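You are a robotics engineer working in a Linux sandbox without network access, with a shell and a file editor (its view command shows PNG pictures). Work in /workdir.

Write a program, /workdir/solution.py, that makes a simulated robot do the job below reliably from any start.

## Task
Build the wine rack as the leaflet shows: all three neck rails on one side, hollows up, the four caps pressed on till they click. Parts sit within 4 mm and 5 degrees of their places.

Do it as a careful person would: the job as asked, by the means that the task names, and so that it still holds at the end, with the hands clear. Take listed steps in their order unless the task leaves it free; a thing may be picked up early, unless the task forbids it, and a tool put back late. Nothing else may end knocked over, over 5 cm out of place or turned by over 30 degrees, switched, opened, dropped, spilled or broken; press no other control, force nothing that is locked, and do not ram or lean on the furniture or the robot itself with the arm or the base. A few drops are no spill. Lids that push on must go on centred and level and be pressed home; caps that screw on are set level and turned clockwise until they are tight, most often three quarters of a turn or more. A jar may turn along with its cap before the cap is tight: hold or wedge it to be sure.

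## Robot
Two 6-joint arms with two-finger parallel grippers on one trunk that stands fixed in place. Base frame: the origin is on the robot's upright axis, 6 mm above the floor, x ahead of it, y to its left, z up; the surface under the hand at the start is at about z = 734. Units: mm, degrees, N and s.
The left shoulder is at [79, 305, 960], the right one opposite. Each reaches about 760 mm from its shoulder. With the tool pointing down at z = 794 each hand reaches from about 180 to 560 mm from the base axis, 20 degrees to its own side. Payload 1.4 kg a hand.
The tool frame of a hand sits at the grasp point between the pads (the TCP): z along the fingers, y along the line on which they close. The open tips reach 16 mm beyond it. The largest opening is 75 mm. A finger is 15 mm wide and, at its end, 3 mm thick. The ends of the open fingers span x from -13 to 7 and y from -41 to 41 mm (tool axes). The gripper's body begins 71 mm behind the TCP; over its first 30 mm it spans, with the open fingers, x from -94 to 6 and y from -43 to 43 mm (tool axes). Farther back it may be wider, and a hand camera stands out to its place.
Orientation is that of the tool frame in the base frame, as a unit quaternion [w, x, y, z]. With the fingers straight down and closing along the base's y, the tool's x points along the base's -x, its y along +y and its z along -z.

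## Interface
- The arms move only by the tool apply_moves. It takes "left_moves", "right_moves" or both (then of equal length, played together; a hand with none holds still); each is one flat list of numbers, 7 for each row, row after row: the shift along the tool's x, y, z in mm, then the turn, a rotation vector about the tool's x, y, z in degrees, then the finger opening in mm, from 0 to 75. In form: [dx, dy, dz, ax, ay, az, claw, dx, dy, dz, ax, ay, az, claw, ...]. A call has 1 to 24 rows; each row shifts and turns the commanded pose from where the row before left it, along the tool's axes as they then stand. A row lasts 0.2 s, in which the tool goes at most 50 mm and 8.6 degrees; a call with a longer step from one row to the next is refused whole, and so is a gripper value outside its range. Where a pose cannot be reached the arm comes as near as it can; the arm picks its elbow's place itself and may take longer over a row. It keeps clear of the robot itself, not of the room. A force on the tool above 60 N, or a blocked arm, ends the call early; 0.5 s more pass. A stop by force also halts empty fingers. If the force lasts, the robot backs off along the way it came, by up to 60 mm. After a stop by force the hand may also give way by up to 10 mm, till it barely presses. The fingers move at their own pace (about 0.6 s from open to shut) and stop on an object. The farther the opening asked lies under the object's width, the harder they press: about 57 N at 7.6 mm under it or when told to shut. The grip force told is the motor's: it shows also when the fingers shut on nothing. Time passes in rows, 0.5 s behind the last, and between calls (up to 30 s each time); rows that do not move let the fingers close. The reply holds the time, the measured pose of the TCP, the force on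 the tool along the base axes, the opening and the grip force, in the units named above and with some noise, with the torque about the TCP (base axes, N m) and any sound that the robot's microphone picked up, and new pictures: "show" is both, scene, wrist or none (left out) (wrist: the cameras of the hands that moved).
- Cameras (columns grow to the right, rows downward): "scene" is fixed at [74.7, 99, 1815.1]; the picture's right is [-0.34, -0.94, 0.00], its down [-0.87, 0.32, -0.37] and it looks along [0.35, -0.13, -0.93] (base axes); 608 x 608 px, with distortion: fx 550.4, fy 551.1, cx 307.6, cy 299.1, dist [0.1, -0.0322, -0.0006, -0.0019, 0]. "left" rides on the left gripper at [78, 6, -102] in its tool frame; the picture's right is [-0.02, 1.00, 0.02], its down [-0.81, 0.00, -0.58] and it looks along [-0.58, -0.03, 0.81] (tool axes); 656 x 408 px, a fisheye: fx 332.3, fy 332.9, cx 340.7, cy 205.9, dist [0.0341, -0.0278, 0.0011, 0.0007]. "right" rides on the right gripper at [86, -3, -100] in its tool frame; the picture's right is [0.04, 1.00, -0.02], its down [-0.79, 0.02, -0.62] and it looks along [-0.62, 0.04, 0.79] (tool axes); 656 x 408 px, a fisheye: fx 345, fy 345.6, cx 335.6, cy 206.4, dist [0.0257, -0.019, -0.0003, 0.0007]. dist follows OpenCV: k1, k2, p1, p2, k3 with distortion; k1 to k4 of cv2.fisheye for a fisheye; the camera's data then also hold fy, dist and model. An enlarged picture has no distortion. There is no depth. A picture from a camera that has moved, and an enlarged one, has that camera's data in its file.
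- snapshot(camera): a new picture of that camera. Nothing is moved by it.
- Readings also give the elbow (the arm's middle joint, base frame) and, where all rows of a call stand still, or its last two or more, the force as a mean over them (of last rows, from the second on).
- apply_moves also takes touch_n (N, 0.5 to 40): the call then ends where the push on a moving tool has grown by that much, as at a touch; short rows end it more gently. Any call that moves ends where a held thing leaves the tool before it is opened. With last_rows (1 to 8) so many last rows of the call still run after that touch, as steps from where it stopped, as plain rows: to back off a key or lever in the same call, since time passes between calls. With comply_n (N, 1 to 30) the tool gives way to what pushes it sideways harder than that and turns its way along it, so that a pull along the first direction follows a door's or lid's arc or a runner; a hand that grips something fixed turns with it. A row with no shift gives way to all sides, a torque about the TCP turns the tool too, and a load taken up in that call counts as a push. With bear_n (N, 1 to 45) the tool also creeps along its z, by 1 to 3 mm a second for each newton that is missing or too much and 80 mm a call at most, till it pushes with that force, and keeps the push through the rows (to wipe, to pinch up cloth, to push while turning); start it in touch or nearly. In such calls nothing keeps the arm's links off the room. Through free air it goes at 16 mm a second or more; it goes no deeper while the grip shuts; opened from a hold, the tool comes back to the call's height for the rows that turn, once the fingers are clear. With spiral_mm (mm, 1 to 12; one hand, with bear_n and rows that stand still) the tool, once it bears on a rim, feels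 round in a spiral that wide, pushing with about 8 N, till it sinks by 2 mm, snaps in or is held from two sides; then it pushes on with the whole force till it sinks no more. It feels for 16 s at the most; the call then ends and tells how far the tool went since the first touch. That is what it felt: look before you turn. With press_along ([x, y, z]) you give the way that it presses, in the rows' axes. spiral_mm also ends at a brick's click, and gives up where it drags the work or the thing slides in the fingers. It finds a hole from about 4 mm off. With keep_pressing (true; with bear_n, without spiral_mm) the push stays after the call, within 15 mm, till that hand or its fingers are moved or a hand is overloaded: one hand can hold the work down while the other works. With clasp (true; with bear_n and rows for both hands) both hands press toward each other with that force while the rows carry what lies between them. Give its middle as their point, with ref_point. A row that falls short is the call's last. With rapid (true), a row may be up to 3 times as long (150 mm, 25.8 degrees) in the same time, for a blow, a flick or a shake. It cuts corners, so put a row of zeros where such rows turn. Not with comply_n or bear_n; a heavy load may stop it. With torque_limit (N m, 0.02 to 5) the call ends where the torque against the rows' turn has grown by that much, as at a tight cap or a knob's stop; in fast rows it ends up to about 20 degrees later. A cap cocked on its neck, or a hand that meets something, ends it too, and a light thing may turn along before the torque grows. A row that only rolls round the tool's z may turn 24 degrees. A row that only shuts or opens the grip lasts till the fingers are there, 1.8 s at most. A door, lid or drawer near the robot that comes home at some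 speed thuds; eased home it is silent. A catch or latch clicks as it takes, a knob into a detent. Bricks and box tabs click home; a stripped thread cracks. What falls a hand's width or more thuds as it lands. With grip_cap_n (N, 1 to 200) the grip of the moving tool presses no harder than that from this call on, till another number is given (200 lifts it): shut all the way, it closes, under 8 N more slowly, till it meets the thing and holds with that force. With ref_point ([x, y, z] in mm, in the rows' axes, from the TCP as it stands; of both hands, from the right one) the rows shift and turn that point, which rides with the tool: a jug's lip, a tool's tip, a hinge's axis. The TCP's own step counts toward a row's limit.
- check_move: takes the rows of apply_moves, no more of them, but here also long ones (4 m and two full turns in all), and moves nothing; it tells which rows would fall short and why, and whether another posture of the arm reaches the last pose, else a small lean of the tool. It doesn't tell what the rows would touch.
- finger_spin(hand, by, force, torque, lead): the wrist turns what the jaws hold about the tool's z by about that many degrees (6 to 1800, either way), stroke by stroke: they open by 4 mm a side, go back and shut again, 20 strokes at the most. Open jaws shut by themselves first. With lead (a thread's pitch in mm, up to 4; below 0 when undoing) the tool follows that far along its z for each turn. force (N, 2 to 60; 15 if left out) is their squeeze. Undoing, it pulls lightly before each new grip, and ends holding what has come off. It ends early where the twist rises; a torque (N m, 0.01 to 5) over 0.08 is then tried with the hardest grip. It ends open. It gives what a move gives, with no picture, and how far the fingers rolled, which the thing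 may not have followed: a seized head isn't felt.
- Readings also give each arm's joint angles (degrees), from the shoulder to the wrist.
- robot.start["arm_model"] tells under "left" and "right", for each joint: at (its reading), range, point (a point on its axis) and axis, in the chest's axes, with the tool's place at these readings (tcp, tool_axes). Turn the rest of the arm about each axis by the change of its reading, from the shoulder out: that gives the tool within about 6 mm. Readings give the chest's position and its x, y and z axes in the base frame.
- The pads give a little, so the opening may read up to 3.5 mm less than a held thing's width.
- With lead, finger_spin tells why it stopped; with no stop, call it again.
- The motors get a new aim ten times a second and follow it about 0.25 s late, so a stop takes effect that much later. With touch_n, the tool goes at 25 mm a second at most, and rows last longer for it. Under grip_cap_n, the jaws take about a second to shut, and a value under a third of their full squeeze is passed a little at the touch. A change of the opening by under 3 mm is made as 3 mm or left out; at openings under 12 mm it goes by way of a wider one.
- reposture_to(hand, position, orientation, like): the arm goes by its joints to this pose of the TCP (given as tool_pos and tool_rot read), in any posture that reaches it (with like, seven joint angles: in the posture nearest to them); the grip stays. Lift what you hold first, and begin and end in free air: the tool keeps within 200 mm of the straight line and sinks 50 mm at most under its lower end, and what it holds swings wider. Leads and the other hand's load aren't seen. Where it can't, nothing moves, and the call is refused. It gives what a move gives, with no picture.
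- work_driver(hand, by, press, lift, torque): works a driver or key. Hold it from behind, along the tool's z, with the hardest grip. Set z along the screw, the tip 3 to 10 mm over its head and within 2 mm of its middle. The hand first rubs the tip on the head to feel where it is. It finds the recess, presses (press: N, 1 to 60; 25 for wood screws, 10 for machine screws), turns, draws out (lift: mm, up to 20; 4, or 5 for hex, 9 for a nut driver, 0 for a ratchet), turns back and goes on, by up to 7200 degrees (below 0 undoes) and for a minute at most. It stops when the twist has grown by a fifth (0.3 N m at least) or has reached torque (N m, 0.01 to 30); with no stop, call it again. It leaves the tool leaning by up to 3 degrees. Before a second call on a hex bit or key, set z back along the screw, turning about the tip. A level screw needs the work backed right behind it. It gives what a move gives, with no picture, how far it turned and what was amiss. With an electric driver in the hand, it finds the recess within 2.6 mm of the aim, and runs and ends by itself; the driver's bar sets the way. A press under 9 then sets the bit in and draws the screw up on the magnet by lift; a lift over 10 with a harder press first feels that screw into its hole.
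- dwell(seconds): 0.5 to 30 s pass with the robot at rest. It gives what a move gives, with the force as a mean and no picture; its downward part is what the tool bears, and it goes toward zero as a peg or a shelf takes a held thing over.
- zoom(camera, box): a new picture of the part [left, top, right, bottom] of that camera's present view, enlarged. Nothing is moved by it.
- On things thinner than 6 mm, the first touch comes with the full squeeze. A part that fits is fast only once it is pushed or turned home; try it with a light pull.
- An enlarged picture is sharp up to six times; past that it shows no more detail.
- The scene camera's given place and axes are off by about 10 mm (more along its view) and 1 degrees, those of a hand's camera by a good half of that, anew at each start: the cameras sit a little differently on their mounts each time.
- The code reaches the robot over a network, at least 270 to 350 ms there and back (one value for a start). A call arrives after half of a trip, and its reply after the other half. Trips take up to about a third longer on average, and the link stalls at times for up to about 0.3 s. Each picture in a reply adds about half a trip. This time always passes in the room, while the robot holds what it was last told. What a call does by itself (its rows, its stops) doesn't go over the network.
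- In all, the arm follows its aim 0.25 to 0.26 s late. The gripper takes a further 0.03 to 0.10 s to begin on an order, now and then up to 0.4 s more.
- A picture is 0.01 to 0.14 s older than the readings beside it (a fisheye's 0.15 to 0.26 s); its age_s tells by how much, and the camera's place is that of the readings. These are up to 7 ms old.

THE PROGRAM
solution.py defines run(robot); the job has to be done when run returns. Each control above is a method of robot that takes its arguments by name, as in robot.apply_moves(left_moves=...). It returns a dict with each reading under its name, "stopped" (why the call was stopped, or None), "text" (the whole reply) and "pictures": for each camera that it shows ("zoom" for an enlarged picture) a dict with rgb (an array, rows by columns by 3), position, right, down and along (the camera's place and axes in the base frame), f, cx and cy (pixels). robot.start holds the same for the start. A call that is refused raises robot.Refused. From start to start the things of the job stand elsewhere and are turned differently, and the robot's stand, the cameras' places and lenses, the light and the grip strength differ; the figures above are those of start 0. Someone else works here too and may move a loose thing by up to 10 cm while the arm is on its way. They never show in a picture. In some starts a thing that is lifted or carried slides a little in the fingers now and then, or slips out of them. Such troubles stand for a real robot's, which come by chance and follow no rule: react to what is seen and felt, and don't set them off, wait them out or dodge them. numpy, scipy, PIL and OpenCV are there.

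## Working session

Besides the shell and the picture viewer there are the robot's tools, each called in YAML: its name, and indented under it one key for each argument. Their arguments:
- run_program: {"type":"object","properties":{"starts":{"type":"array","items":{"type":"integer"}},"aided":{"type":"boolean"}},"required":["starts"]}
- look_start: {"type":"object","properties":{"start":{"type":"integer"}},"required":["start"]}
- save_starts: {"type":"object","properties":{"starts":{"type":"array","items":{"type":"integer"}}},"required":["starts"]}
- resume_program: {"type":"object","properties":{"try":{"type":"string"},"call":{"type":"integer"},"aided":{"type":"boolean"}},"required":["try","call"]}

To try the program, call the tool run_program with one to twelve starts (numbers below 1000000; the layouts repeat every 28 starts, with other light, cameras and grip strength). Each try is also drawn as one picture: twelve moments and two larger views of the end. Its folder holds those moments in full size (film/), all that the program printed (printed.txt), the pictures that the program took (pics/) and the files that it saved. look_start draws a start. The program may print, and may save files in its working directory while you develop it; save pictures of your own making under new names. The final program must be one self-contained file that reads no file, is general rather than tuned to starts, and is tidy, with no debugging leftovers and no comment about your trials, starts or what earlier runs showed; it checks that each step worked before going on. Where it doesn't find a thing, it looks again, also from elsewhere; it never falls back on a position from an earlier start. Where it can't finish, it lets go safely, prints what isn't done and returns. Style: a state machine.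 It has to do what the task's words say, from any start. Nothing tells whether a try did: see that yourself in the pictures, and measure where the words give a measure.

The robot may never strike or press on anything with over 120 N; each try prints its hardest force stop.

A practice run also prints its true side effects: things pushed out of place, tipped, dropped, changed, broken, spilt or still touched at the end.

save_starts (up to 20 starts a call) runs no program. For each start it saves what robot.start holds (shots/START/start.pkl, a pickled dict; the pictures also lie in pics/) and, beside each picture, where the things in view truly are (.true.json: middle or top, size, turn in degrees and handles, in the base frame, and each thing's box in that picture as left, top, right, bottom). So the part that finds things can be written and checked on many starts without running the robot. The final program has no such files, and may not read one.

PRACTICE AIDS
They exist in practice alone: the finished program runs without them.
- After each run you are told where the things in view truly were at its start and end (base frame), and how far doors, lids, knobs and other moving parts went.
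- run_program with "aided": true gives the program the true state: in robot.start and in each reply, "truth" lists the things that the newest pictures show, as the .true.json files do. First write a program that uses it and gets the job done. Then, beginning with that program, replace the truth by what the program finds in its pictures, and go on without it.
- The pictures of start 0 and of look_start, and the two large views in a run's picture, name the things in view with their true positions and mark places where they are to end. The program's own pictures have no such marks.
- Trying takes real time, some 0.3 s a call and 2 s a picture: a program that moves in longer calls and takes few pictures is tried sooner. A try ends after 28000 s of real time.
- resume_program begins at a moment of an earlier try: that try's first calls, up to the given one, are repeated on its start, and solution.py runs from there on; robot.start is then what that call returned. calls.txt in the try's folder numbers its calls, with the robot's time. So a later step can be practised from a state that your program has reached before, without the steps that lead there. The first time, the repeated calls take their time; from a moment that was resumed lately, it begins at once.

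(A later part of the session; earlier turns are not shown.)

View /workdir/v/m0.png

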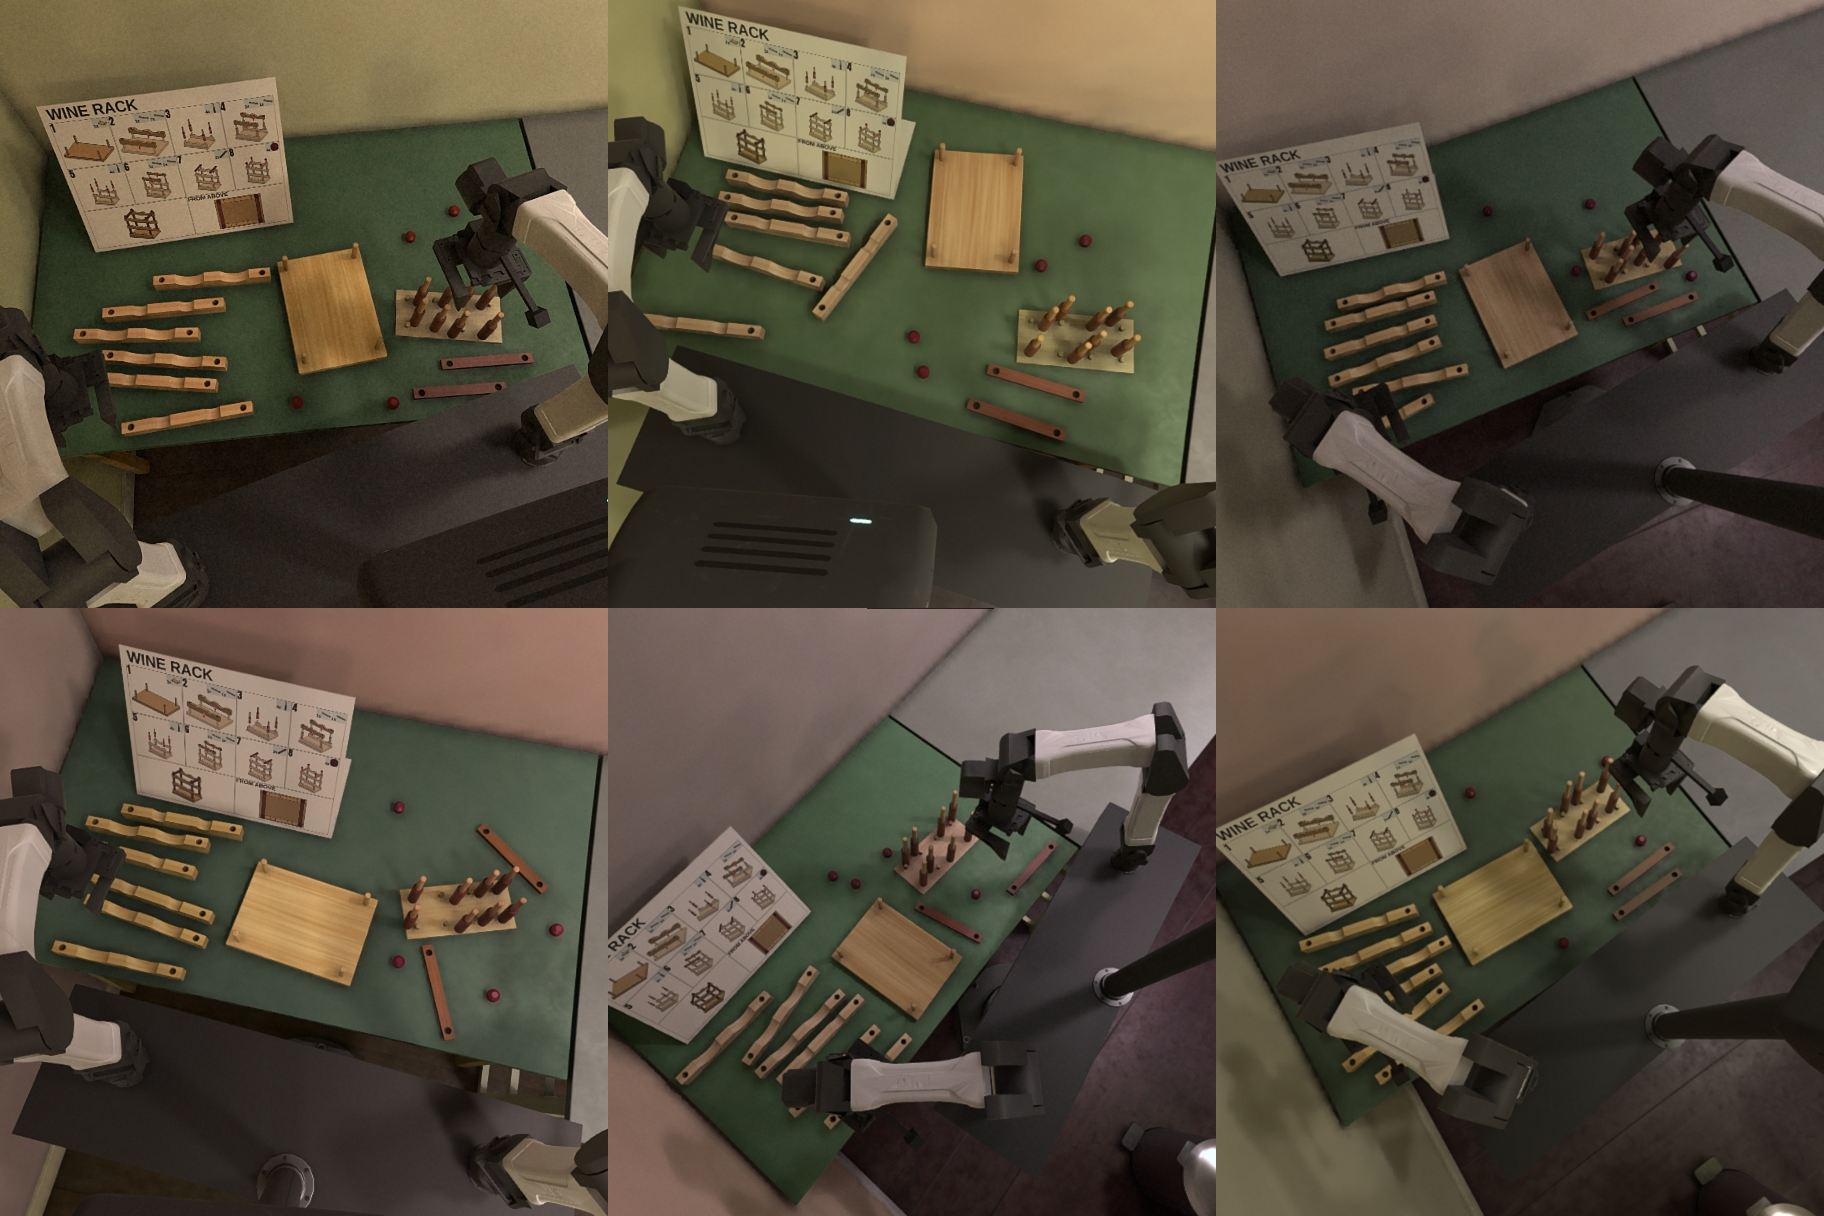

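View /workdir/v/m1.png

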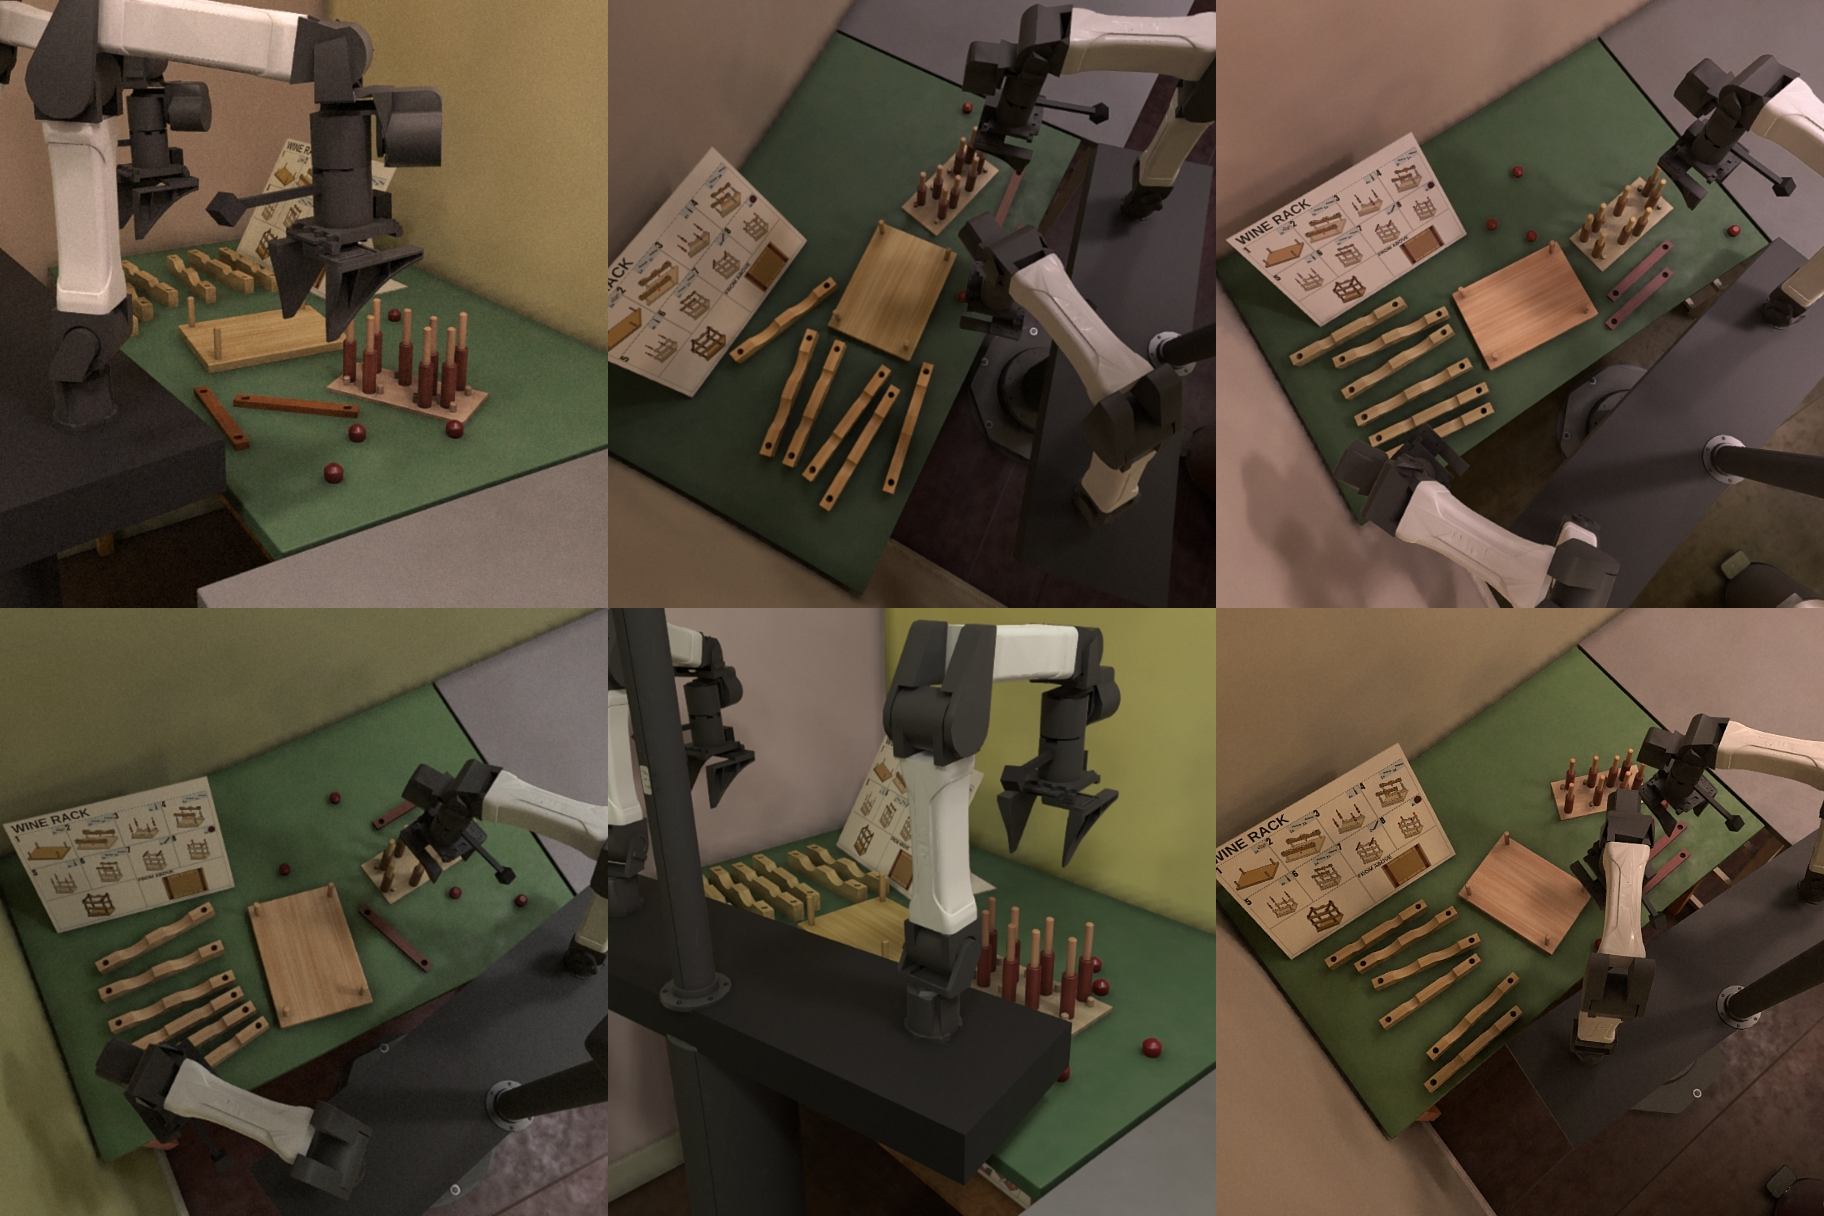

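View /workdir/v/m2.png

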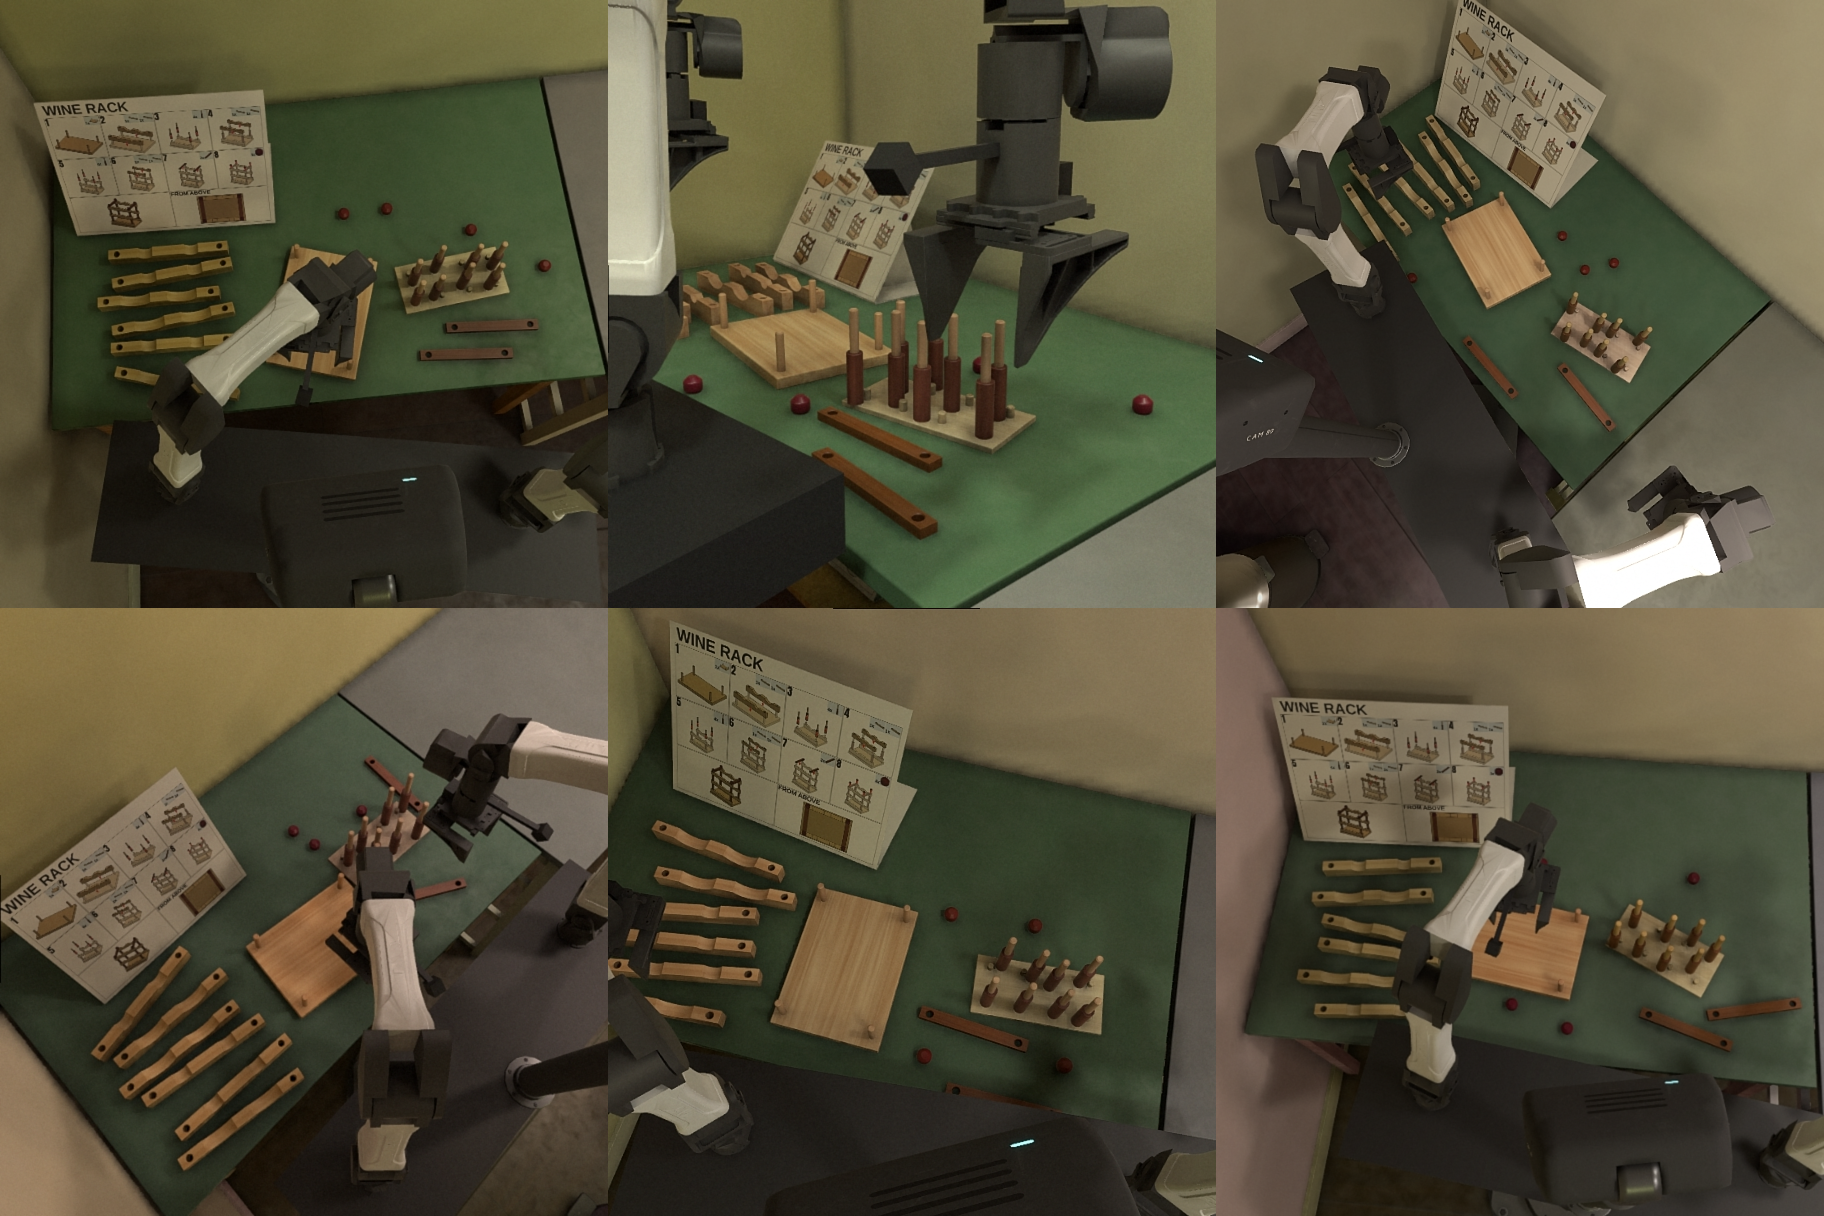

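View /workdir/v/m3.png

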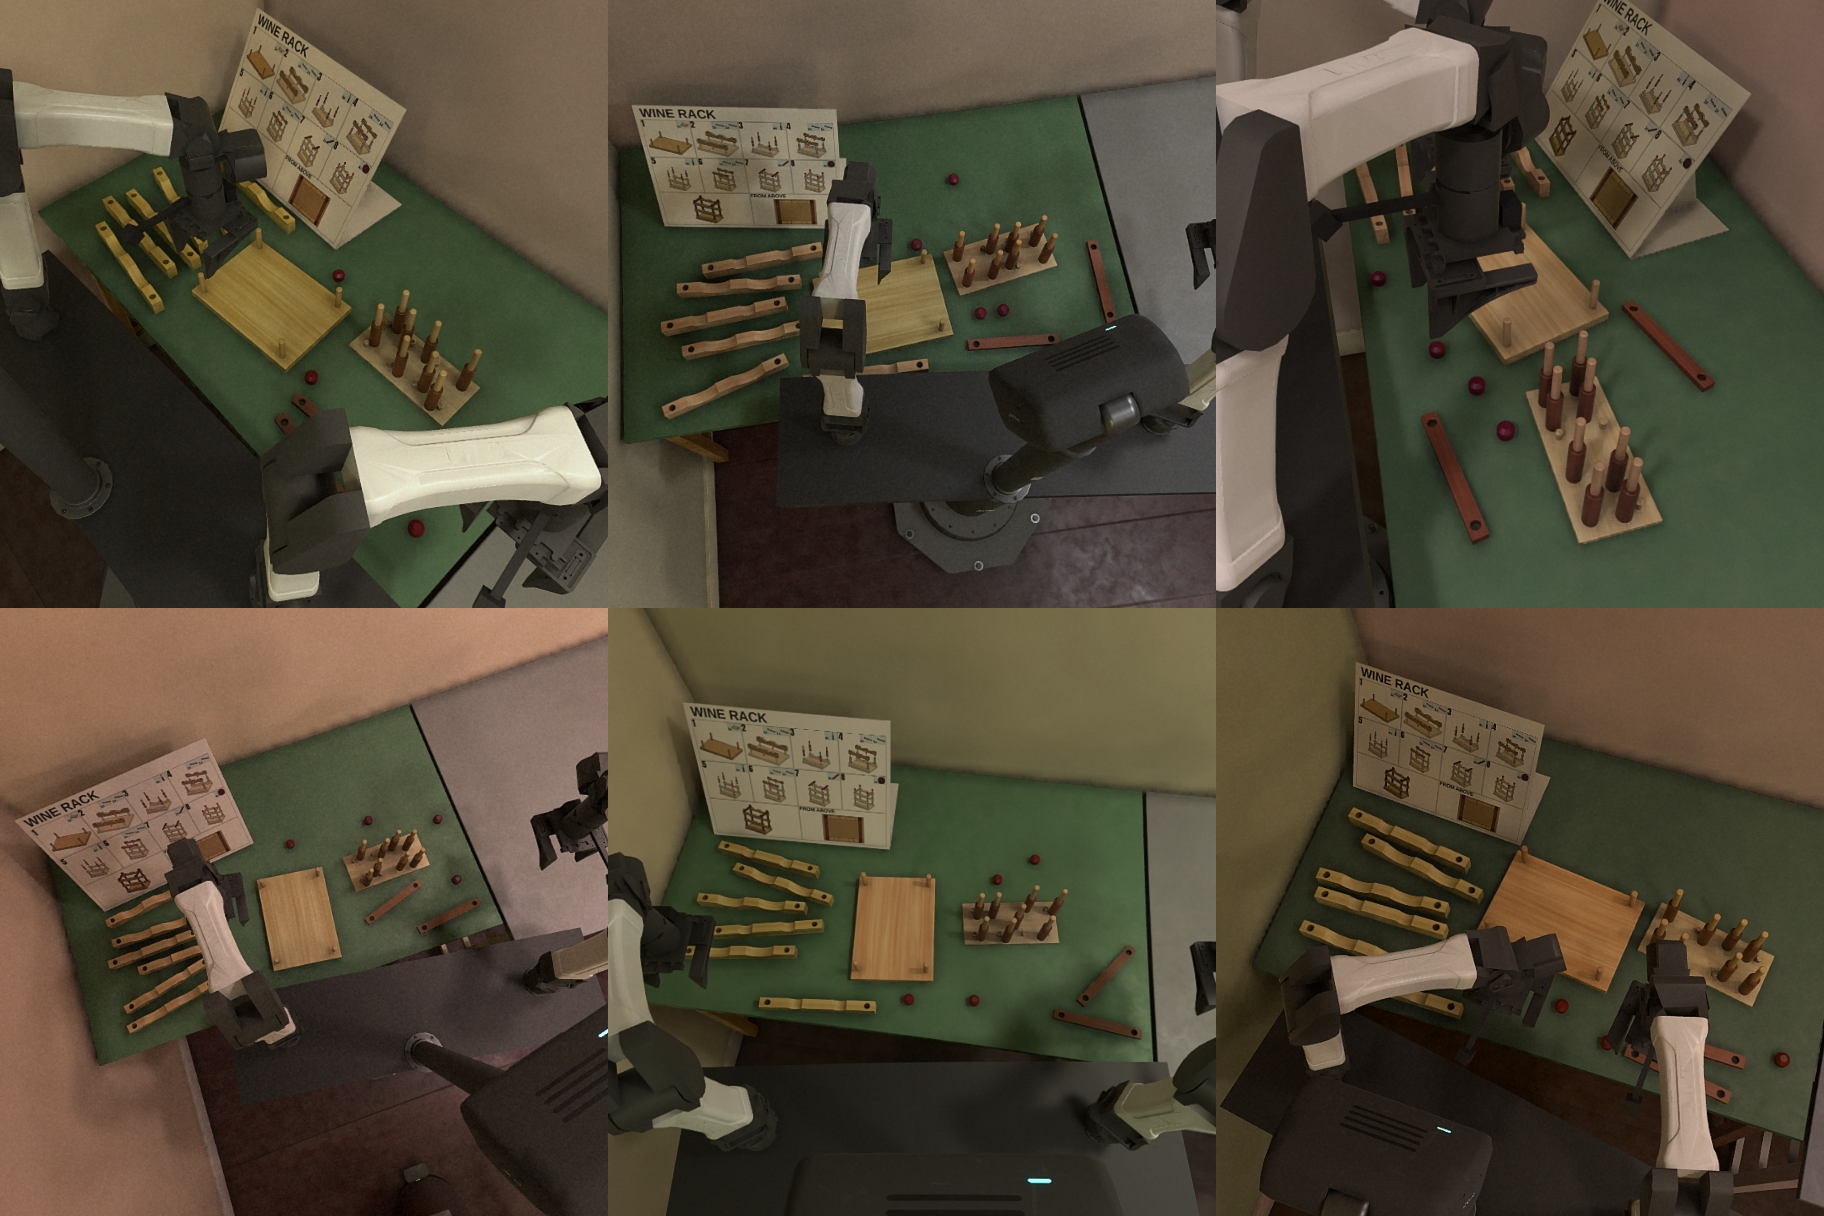

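```bash
cd /workdir; python3 -c "
import json,pickle,numpy as np
for n in range(28):
    T={}
    for c in ['scene','left','right']:
        for t in json.load(open(f'shots/{n}/pics/000_{c}.true.json'))['things']:
            T[(t['name'],tuple(t.get('centre',t.get('top',[]))))]=t
    s=pickle.load(open(f'shots/{n}/start.pkl','rb'))
    from collections import Counter
    C=Counter(k[0] for k in T)
    sz={k[0]:t['size'] for k,t in T.items()}
    b=[t for k,t in T.items() if 'base' in k[0]]
    print(n,s['pictures']['scene']['position'],b and (b[0]['centre'],b[0]['yaw'],b[0]['foot_top_z'][0]),[(k,C[k],[int(x) for x in sz[k]]) for k in sorted(C)])
"
```

```text
0 [  74.7   99.  1815.1] ([449.0, -85.0, 769.0], 171.0, 734.0) [('bottle rail', 3, [244, 21, 32]), ('neck rail', 3, [244, 21, 32]), ('rack upright', 8, [21, 21, 120]), ('side tie', 1, [182, 21, 11]), ('wine rack base', 1, [254, 182, 71])]
1 [  67.   -61.  1896.5] ([611.0, 2.0, 783.0], -168.0, 746.0) [('bottle rail', 3, [253, 21, 33]), ('neck rail', 3, [253, 21, 33]), ('rack upright', 8, [21, 21, 125]), ('side tie', 1, [189, 21, 12]), ('wine rack base', 1, [263, 189, 74])]
2 [ 184.6  258.1 1850.8] ([447.0, 75.0, 784.0], 176.0, 746.0) [('bottle rail', 3, [256, 22, 33]), ('neck rail', 3, [256, 22, 33]), ('rack upright', 8, [22, 22, 126]), ('side tie', 1, [191, 22, 12]), ('wine rack base', 1, [266, 191, 75])]
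3 [ 110.6  -17.4 1869.9] ([399.0, 99.0, 769.0], 86.0, 732.0) [('bottle rail', 3, [248, 21, 32]), ('neck rail', 3, [248, 21, 32]), ('rack upright', 8, [21, 21, 122]), ('side tie', 1, [185, 21, 11]), ('wine rack base', 1, [258, 185, 73])]
4 [ 220.   419.2 1909.3] ([421.0, 178.0, 773.0], -4.0, 734.0) [('bottle rail', 3, [263, 22, 34]), ('neck rail', 3, [263, 22, 34]), ('rack upright', 8, [22, 22, 130]), ('side tie', 1, [197, 22, 12]), ('wine rack base', 1, [274, 197, 77])]
5 [ 113.9  265.3 1875.4] ([404.0, 93.0, 789.0], -97.0, 749.0) [('bottle rail', 3, [274, 23, 36]), ('neck rail', 3, [274, 23, 36]), ('rack upright', 8, [23, 23, 135]), ('side tie', 1, [204, 23, 13]), ('wine rack base', 1, [284, 204, 80])]
6 [ -190.1 -1117.2  1285.7] ([470.0, -3.0, 780.0], -11.0, 745.0) [('bottle rail', 3, [240, 20, 31]), ('neck rail', 3, [240, 20, 31]), ('rack upright', 8, [20, 20, 118]), ('side tie', 1, [179, 20, 11]), ('wine rack base', 1, [249, 179, 70])]
7 [ 396.9  301.8 1841.3] ([518.0, -16.0, 779.0], -99.0, 740.0) [('bottle rail', 3, [263, 22, 34]), ('neck rail', 3, [263, 22, 34]), ('rack upright', 8, [22, 22, 129]), ('side tie', 1, [196, 22, 12]), ('wine rack base', 1, [273, 196, 77])]
8 [ 262.2  214.5 1890.9] ([465.0, 35.0, 778.0], 72.0, 738.0) [('bottle rail', 3, [271, 23, 35]), ('neck rail', 3, [271, 23, 35]), ('rack upright', 8, [23, 23, 134]), ('side tie', 1, [202, 23, 13]), ('wine rack base', 1, [282, 202, 79])]
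9 [ 116.9  369.2 2161.9] ([427.0, 83.0, 779.0], -23.0, 740.0) [('bottle rail', 3, [266, 22, 35]), ('neck rail', 3, [266, 22, 35]), ('rack upright', 8, [22, 22, 131]), ('side tie', 1, [198, 22, 12]), ('wine rack base', 1, [276, 198, 78])]
10 [-630.6 -772.3 1415.3] ([387.0, 30.0, 771.0], -106.0, 733.0) [('bottle rail', 3, [261, 22, 34]), ('neck rail', 3, [261, 22, 34]), ('rack upright', 8, [22, 22, 129]), ('side tie', 1, [195, 22, 12]), ('wine rack base', 1, [272, 195, 76])]
11 [  20.5  480.8 2178.9] ([433.0, 196.0, 786.0], -158.0, 750.0) [('bottle rail', 3, [252, 21, 33]), ('neck rail', 3, [252, 21, 33]), ('rack upright', 8, [21, 21, 124]), ('side tie', 1, [188, 21, 12]), ('wine rack base', 1, [262, 188, 74])]
12 [ -14.1   52.7 2199.6] ([431.0, 64.0, 770.0], -8.0, 733.0) [('bottle rail', 3, [251, 21, 33]), ('neck rail', 3, [251, 21, 33]), ('rack upright', 8, [21, 21, 124]), ('side tie', 1, [187, 21, 12]), ('wine rack base', 1, [261, 187, 73])]
13 [-171.9 -799.  1133.1] ([514.0, 47.0, 772.0], -104.0, 736.0) [('bottle rail', 3, [242, 21, 32]), ('neck rail', 3, [242, 21, 32]), ('rack upright', 8, [21, 21, 119]), ('side tie', 1, [181, 21, 11]), ('wine rack base', 1, [252, 181, 71])]
14 [ 175.3 -170.4 1873.9] ([398.0, 307.0, 780.0], -94.0, 742.0) [('bottle rail', 3, [257, 22, 34]), ('neck rail', 3, [257, 22, 34]), ('rack upright', 8, [22, 22, 127]), ('side tie', 1, [192, 22, 12]), ('wine rack base', 1, [267, 192, 75])]
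15 [ 153.4  343.7 1851.2] ([427.0, 40.0, 774.0], 83.0, 734.0) [('bottle rail', 3, [271, 23, 35]), ('neck rail', 3, [271, 23, 35]), ('rack upright', 8, [23, 23, 134]), ('side tie', 1, [202, 23, 13]), ('wine rack base', 1, [282, 202, 79])]
16 [5.0000e-01 4.4400e+01 1.8931e+03] ([371.0, 195.0, 787.0], 174.0, 749.0) [('bottle rail', 3, [261, 22, 34]), ('neck rail', 3, [261, 22, 34]), ('rack upright', 8, [22, 22, 129]), ('side tie', 1, [195, 22, 12]), ('wine rack base', 1, [271, 195, 76])]
17 [ -97.3   58.9 2227. ] ([396.0, 225.0, 773.0], -92.0, 737.0) [('bottle rail', 3, [248, 21, 32]), ('neck rail', 3, [248, 21, 32]), ('rack upright', 8, [21, 21, 122]), ('side tie', 1, [185, 21, 11]), ('wine rack base', 1, [257, 185, 72])]
18 [  -3.9 -416.6 1714.9] ([430.0, 109.0, 769.0], -88.0, 732.0) [('bottle rail', 3, [259, 22, 34]), ('neck rail', 3, [259, 22, 34]), ('rack upright', 8, [22, 22, 128]), ('side tie', 1, [193, 22, 12]), ('wine rack base', 1, [269, 193, 76])]
19 [-158.3  200.5 2221.7] ([340.0, 229.0, 782.0], -79.0, 743.0) [('bottle rail', 3, [266, 23, 35]), ('neck rail', 3, [266, 23, 35]), ('rack upright', 8, [23, 23, 131]), ('side tie', 1, [199, 23, 12]), ('wine rack base', 1, [277, 199, 78])]
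20 [ 216.2 -553.5 1471.2] ([436.0, 154.0, 768.0], -77.0, 733.0) [('bottle rail', 3, [241, 20, 32]), ('neck rail', 3, [241, 20, 32]), ('rack upright', 8, [20, 20, 119]), ('side tie', 1, [180, 20, 11]), ('wine rack base', 1, [251, 180, 71])]
21 [ 106.7  202.1 1915.2] ([342.0, 223.0, 778.0], -180.0, 742.0) [('bottle rail', 3, [246, 21, 32]), ('neck rail', 3, [246, 21, 32]), ('rack upright', 8, [21, 21, 121]), ('side tie', 1, [184, 21, 11]), ('wine rack base', 1, [255, 184, 72])]
22 [  55.3   16.6 1832.8] ([474.0, 76.0, 770.0], -2.0, 735.0) [('bottle rail', 3, [244, 21, 32]), ('neck rail', 3, [244, 21, 32]), ('rack upright', 8, [21, 21, 120]), ('side tie', 1, [182, 21, 11]), ('wine rack base', 1, [253, 182, 71])]
23 [  15.3 -144.9 2214.5] ([531.0, 77.0, 776.0], 92.0, 735.0) [('bottle rail', 3, [281, 24, 37]), ('neck rail', 3, [281, 24, 37]), ('rack upright', 8, [24, 24, 138]), ('side tie', 1, [210, 24, 13]), ('wine rack base', 1, [292, 210, 82])]
24 [-225.8 -981.4 2106.4] ([483.0, 60.0, 770.0], 110.0, 731.0) [('bottle rail', 3, [268, 23, 35]), ('neck rail', 3, [268, 23, 35]), ('rack upright', 8, [23, 23, 132]), ('side tie', 1, [200, 23, 12]), ('wine rack base', 1, [278, 200, 78])]
25 [ 177.6  137.6 1913.3] ([478.0, 85.0, 779.0], -177.0, 739.0) [('bottle rail', 3, [270, 23, 35]), ('neck rail', 3, [270, 23, 35]), ('rack upright', 8, [23, 23, 133]), ('side tie', 1, [201, 23, 12]), ('wine rack base', 1, [280, 201, 79])]
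26 [-221.4 -623.8 1295.2] ([427.0, 146.0, 771.0], -72.0, 731.0) [('bottle rail', 3, [278, 24, 36]), ('neck rail', 3, [278, 24, 36]), ('rack upright', 8, [24, 24, 137]), ('side tie', 1, [208, 24, 13]), ('wine rack base', 1, [289, 208, 81])]
27 [  86.7 -598.5 1945.7] ([450.0, 179.0, 785.0], -62.0, 749.0) [('bottle rail', 3, [247, 21, 32]), ('neck rail', 3, [247, 21, 32]), ('rack upright', 8, [21, 21, 122]), ('side tie', 1, [185, 21, 11]), ('wine rack base', 1, [257, 185, 72])]
```

```bash
cd /workdir; cat > solution.py <<'E'
import numpy as np, time, json
from PIL import Image
def run(robot):
    print(json.dumps(robot.start.get('truth'))[:6000])
    print([m for m in dir(robot) if not m.startswith('_')])
    def z(c,b,n):
        t=time.time()
        r=robot.zoom(camera=c,box=b)
        p=r['pictures']['zoom']
        print(n,time.time()-t,{a:(b if a!='rgb' else b.shape) for a,b in p.items()},r['text'], [k for k in r])
        print([ (t['name'],t.get('centre'),t['size']) for t in r.get('truth',[])])
        Image.fromarray(p['rgb']).save(n+'.png')
    z('scene',[55,5,315,265],'leaf')
    z('scene',[60,30,185,155],'leafa')
    z('scene',[180,70,305,195],'leafb')
    z('scene',[70,140,170,240],'leafc')
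    z('scene',[350,300,510,460],'holder')
    z('scene',[310,280,380,350],'cap')
    z('scene',[20,190,220,390],'rails')
    r=robot.apply_moves(left_moves=[0,0,0,0,0,0,40],show='both')
    print(r['text'])
E
```

```text
(no output)
```

run_program:
  starts: [16]
  aided: true

```text
start 16: the program ran to its end; ended at 6 s after 8 calls; force stops 0; side effects: none; picture: runs/003_start16/film.png
truly, at the start (base frame, mm): wine rack base middle [371.0, 195.0, 787.0], turned 174.0 degrees; neck rail middle [422.0, 505.0, 766.0], turned 96.0 degrees; bottle rail middle [242.0, 516.0, 766.0], turned 88.0 degrees; rack upright middle [347.0, -62.0, 821.0], turned -119.0 degrees; rack upright middle [347.0, -122.0, 821.0], turned -125.0 degrees; rack upright middle [346.0, -182.0, 821.0], turned -171.0 degrees; rack upright middle [339.0, -224.0, 821.0], turned -99.0 degrees; neck rail middle [310.0, 471.0, 766.0], turned -85.0 degrees; bottle rail middle [482.0, 445.0, 766.0], turned -92.0 degrees; rack upright middle [419.0, -83.0, 821.0], turned -34.0 degrees; rack upright middle [407.0, -138.0, 821.0], turned -141.0 degrees; rack upright middle [395.0, -171.0, 821.0], turned -178.0 degrees; rack upright middle [411.0, -224.0, 821.0], turned 5.0 degrees; neck rail middle [363.0, 496.0, 766.0], turned -86.0 degrees; bottle rail middle [556.0, 480.0, 766.0], turned -102.0 degrees; side tie middle [178.0, -109.0, 755.0], turned -94.0 degrees
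truly, at the end (base frame, mm): wine rack base middle [371.0, 195.0, 787.0], turned 174.0 degrees; neck rail middle [422.0, 505.0, 766.0], turned 96.0 degrees; bottle rail middle [242.0, 516.0, 766.0], turned 88.0 degrees; rack upright middle [347.0, -62.0, 821.0], turned -119.0 degrees; rack upright middle [347.0, -122.0, 821.0], turned -125.0 degrees; rack upright middle [346.0, -182.0, 821.0], turned -171.0 degrees; rack upright middle [339.0, -224.0, 821.0], turned -99.0 degrees; neck rail middle [310.0, 471.0, 766.0], turned -85.0 degrees; bottle rail middle [482.0, 445.0, 766.0], turned -92.0 degrees; rack upright middle [419.0, -83.0, 821.0], turned -34.0 degrees; rack upright middle [407.0, -138.0, 821.0], turned -141.0 degrees; rack upright middle [395.0, -171.0, 821.0], turned -178.0 degrees; rack upright middle [411.0, -224.0, 821.0], turned 5.0 degrees; neck rail middle [363.0, 496.0, 766.0], turned -86.0 degrees; bottle rail middle [556.0, 480.0, 766.0], turned -102.0 degrees; side tie middle [178.0, -109.0, 755.0], turned -94.0 degrees
, 129.0]), ('rack upright', [411.0, -224.0, 821.0], [22.0, 22.0, 129.0]), ('neck rail', [363.0, 496.0, 766.0], [261.0, 22.0, 34.0]), ('bottle rail', [556.0, 480.0, 766.0], [261.0, 22.0, 34.0]), ('side tie', [178.0, -109.0, 755.0], [195.0, 22.0, 12.0])]
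rails 0.8531177043914795 {'position': array([5.0000e-01, 4.4400e+01, 1.8931e+03]), 'right': array([ 0.1619, -0.9868,  0.    ]), 'down': array([-0.906 , -0.1486, -0.3963]), 'along': array([ 0.3911,  0.0641, -0.9181]), 'f': 1972.6, 'cx': 860.3, 'cy': 384.9, 'age_s': 0.035, 'rgb': (608, 608, 3)} 3.05 times; it has an f, cx and cy of its own ['stopped', 'text', '3.05 times; it has an f, cx and cy of its own', 'truth', 'pictures']
[('wine rack base', [371.0, 195.0, 787.0], [271.0, 195.0, 76.0]), ('neck rail', [422.0, 505.0, 766.0], [261.0, 22.0, 34.0]), ('bottle rail', [242.0, 516.0, 766.0], [261.0, 22.0, 34.0]), ('rack upright', [347.0, -62.0, 821.0], [22.0, 22.0, 129.0]), ('rack upright', [347.0, -122.0, 821.0], [22.0, 22.0, 129.0]), ('rack upright', [346.0, -182.0, 821.0], [22.0, 22.0, 129.0]), ('rack upright', [339.0, -224.0, 821.0], [22.0, 22.0, 129.0]), ('neck rail', [310.0, 471.0, 766.0], [261.0, 22.0, 34.0]), ('bottle rail', [482.0, 445.0, 766.0], [261.0, 22.0, 34.0]), ('rack upright', [419.0, -83.0, 821.0], [22.0, 22.0, 129.0]), ('rack upright', [407.0, -138.0, 821.0], [22.0, 22.0, 129.0]), ('rack upright', [395.0, -171.0, 821.0], [22.0, 22.0, 129.0]), ('rack upright', [411.0, -224.0, 821.0], [22.0, 22.0, 129.0]), ('neck rail', [363.0, 496.0, 766.0], [261.0, 22.0, 34.0]), ('bottle rail', [556.0, 480.0, 766.0], [261.0, 22.0, 34.0]), ('side tie', [178.0, -109.0, 755.0], [195.0, 22.0, 12.0])]
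clock: 5.6
left_tool_pos: [241.4, 482.7, 980.9]
left_tool_rot: [-0.001, -0.002, 1.0, 0.004]
left_force: [0.4, 0.6, 0.0]
left_mean force: [0.32, 0.17, 0.11]
left_wrist_torque: [0.01, 0.01, 0.02]
left_finger_gap: 40.2
left_grip_force: 0.0
left_joint angles: [-38.8, 3.6, 0.0, 100.6, 75.5, 90.4, -38.6]
left_elbow: [88.7, 322.9, 1223.0]
right_tool_pos: [276.1, -438.3, 980.4]
right_tool_rot: [0.0, 0.001, 1.0, -0.005]
right_force: [0.8, -0.2, 0.1]
right_mean force: [0.81, -0.54, 0.3]
right_wrist_torque: [-0.01, -0.01, -0.01]
right_finger_gap: 74.9
right_grip_force: 0.1
right_joint angles: [-27.7, 4.6, 0.0, 99.6, 75.5, 90.6, -27.5]
right_elbow: [97.1, -318.9, 1223.1]
left joints allow a turn about the tool's z of: [80.0, -170.0]
chest position: [-0.1, 0.1, 960.1]
chest axes: [[1.0, 0.0, 0.0], [0.0, 1.0, 0.0], [0.0, 0.0, 1.0]]
```

```bash
cd /workdir; ls -R runs/003_start16 | head -60; head -c 1500 runs/003_start16/printed.txt; echo; sed -n 2,3p runs/003_start16/printed.txt | cut -c1-900; cat runs/003_start16/calls.txt; python3 -c "
from PIL import Image
import glob
W=Image.new('RGB',(608*3,608*2))
for i,n in enumerate(['leafa','leafb','leafc','holder','cap','rails']):
    W.paste(Image.open(glob.glob(f'runs/003_start16/**/{n}.png',recursive=True)[0]),((i%3)*608,(i//3)*608))
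W.save('v/a.png')
"
```

```text
runs/003_start16:
calls.txt
cap.png
film
film.png
holder.png
leaf.png
leafa.png
leafb.png
leafc.png
pics
printed.txt
rails.png
solution.py

runs/003_start16/film:
00_0s.png
01_0s.png
02_0s.png
03_6s.png
04_6s.png
05_6s.png
06_6s.png
07_6s.png
08_6s.png
09_6s.png
10_6s.png
11_6s.png

runs/003_start16/pics:
000_left.json
000_left.png
000_right.json
000_right.png
000_scene.json
000_scene.png
001_zoom.json
001_zoom.png
002_zoom.json
002_zoom.png
003_zoom.json
003_zoom.png
004_zoom.json
004_zoom.png
005_zoom.json
005_zoom.png
006_zoom.json
006_zoom.png
007_zoom.json
007_zoom.png
008_left.json
008_left.png
008_scene.json
008_scene.png
[{"name": "wine rack base", "centre": [371.0, 195.0, 787.0], "size": [271.0, 195.0, 76.0], "yaw": 174.0, "tilt": 0, "foot_top_z": [749.0, 825.0]}, {"name": "neck rail", "centre": [422.0, 505.0, 766.0], "size": [261.0, 22.0, 34.0], "yaw": 96.0, "tilt": 0, "foot_top_z": [749.0, 783.0]}, {"name": "bottle rail", "centre": [242.0, 516.0, 766.0], "size": [261.0, 22.0, 34.0], "yaw": 88.0, "tilt": 0, "foot_top_z": [749.0, 783.0]}, {"name": "rack upright", "centre": [347.0, -62.0, 821.0], "size": [22.0, 22.0, 129.0], "yaw": -119.0, "tilt": 0, "foot_top_z": [757.0, 886.0]}, {"name": "rack upright", "centre": [347.0, -122.0, 821.0], "size": [22.0, 22.0, 129.0], "yaw": -125.0, "tilt": 0, "foot_top_z": [757.0, 886.0]}, {"name": "rack upright", "centre": [346.0, -182.0, 821.0], "size": [22.0, 22.0, 129.0], "yaw": -171.0, "tilt": 0, "foot_top_z": [757.0, 886.0]}, {"name": "rack upright", "centre": [339.0, -224.0, 821.0], "size": [22.0, 22.0, 129.0], "yaw": -99.0, "tilt": 0, "foot_top_z": [757.0, 886.0]}, {"name": "neck rail", "centre": [310.0, 471.0, 766.0], "size": [261.0, 22.0, 34.0], "yaw": -85.0, "tilt": 0, "foot_top_z": [749.0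, 783.0]}, {"name": "bottle rail", "centre": [482.0, 445.0, 766.0], "size": [261.0, 22.0, 34.0], "yaw": -92.0, "tilt": 0, "foot_top_z": [749.0, 783.0]}, {"name": "rack upright", "centre": [419.0, -83.0, 821.0], "size": [22.0, 22.0, 129.0], "yaw": -34.0, "tilt": 0, "foot_top_z": [757.0, 886.0]}, {"name": "rack upright", "centre": [407.0, -138.0, 821.0], "size": [22
['Refused', 'start']
leaf 0.6878170967102051 {'position': array([5.0000e-01, 4.4400e+01, 1.8931e+03]), 'right': array([ 0.1619, -0.9868,  0.    ]), 'down': array([-0.906 , -0.1486, -0.3963]), 'along': array([ 0.3911,  0.0641, -0.9181]), 'f': 1528.2, 'cx': 583.2, 'cy': 726.1, 'age_s': 0.095, 'rgb': (608, 608, 3)} 2.36 times; it has an f, cx and cy of its own ['stopped', 'text', '2.36 times; it has an f, cx and cy of its own', 'truth', 'pictures']
1 0.2 s zoom
2 0.8 s zoom
3 1.4 s zoom
4 2.1 s zoom
5 2.7 s zoom
6 3.4 s zoom
7 4.0 s zoom
8 5.6 s apply_moves
```

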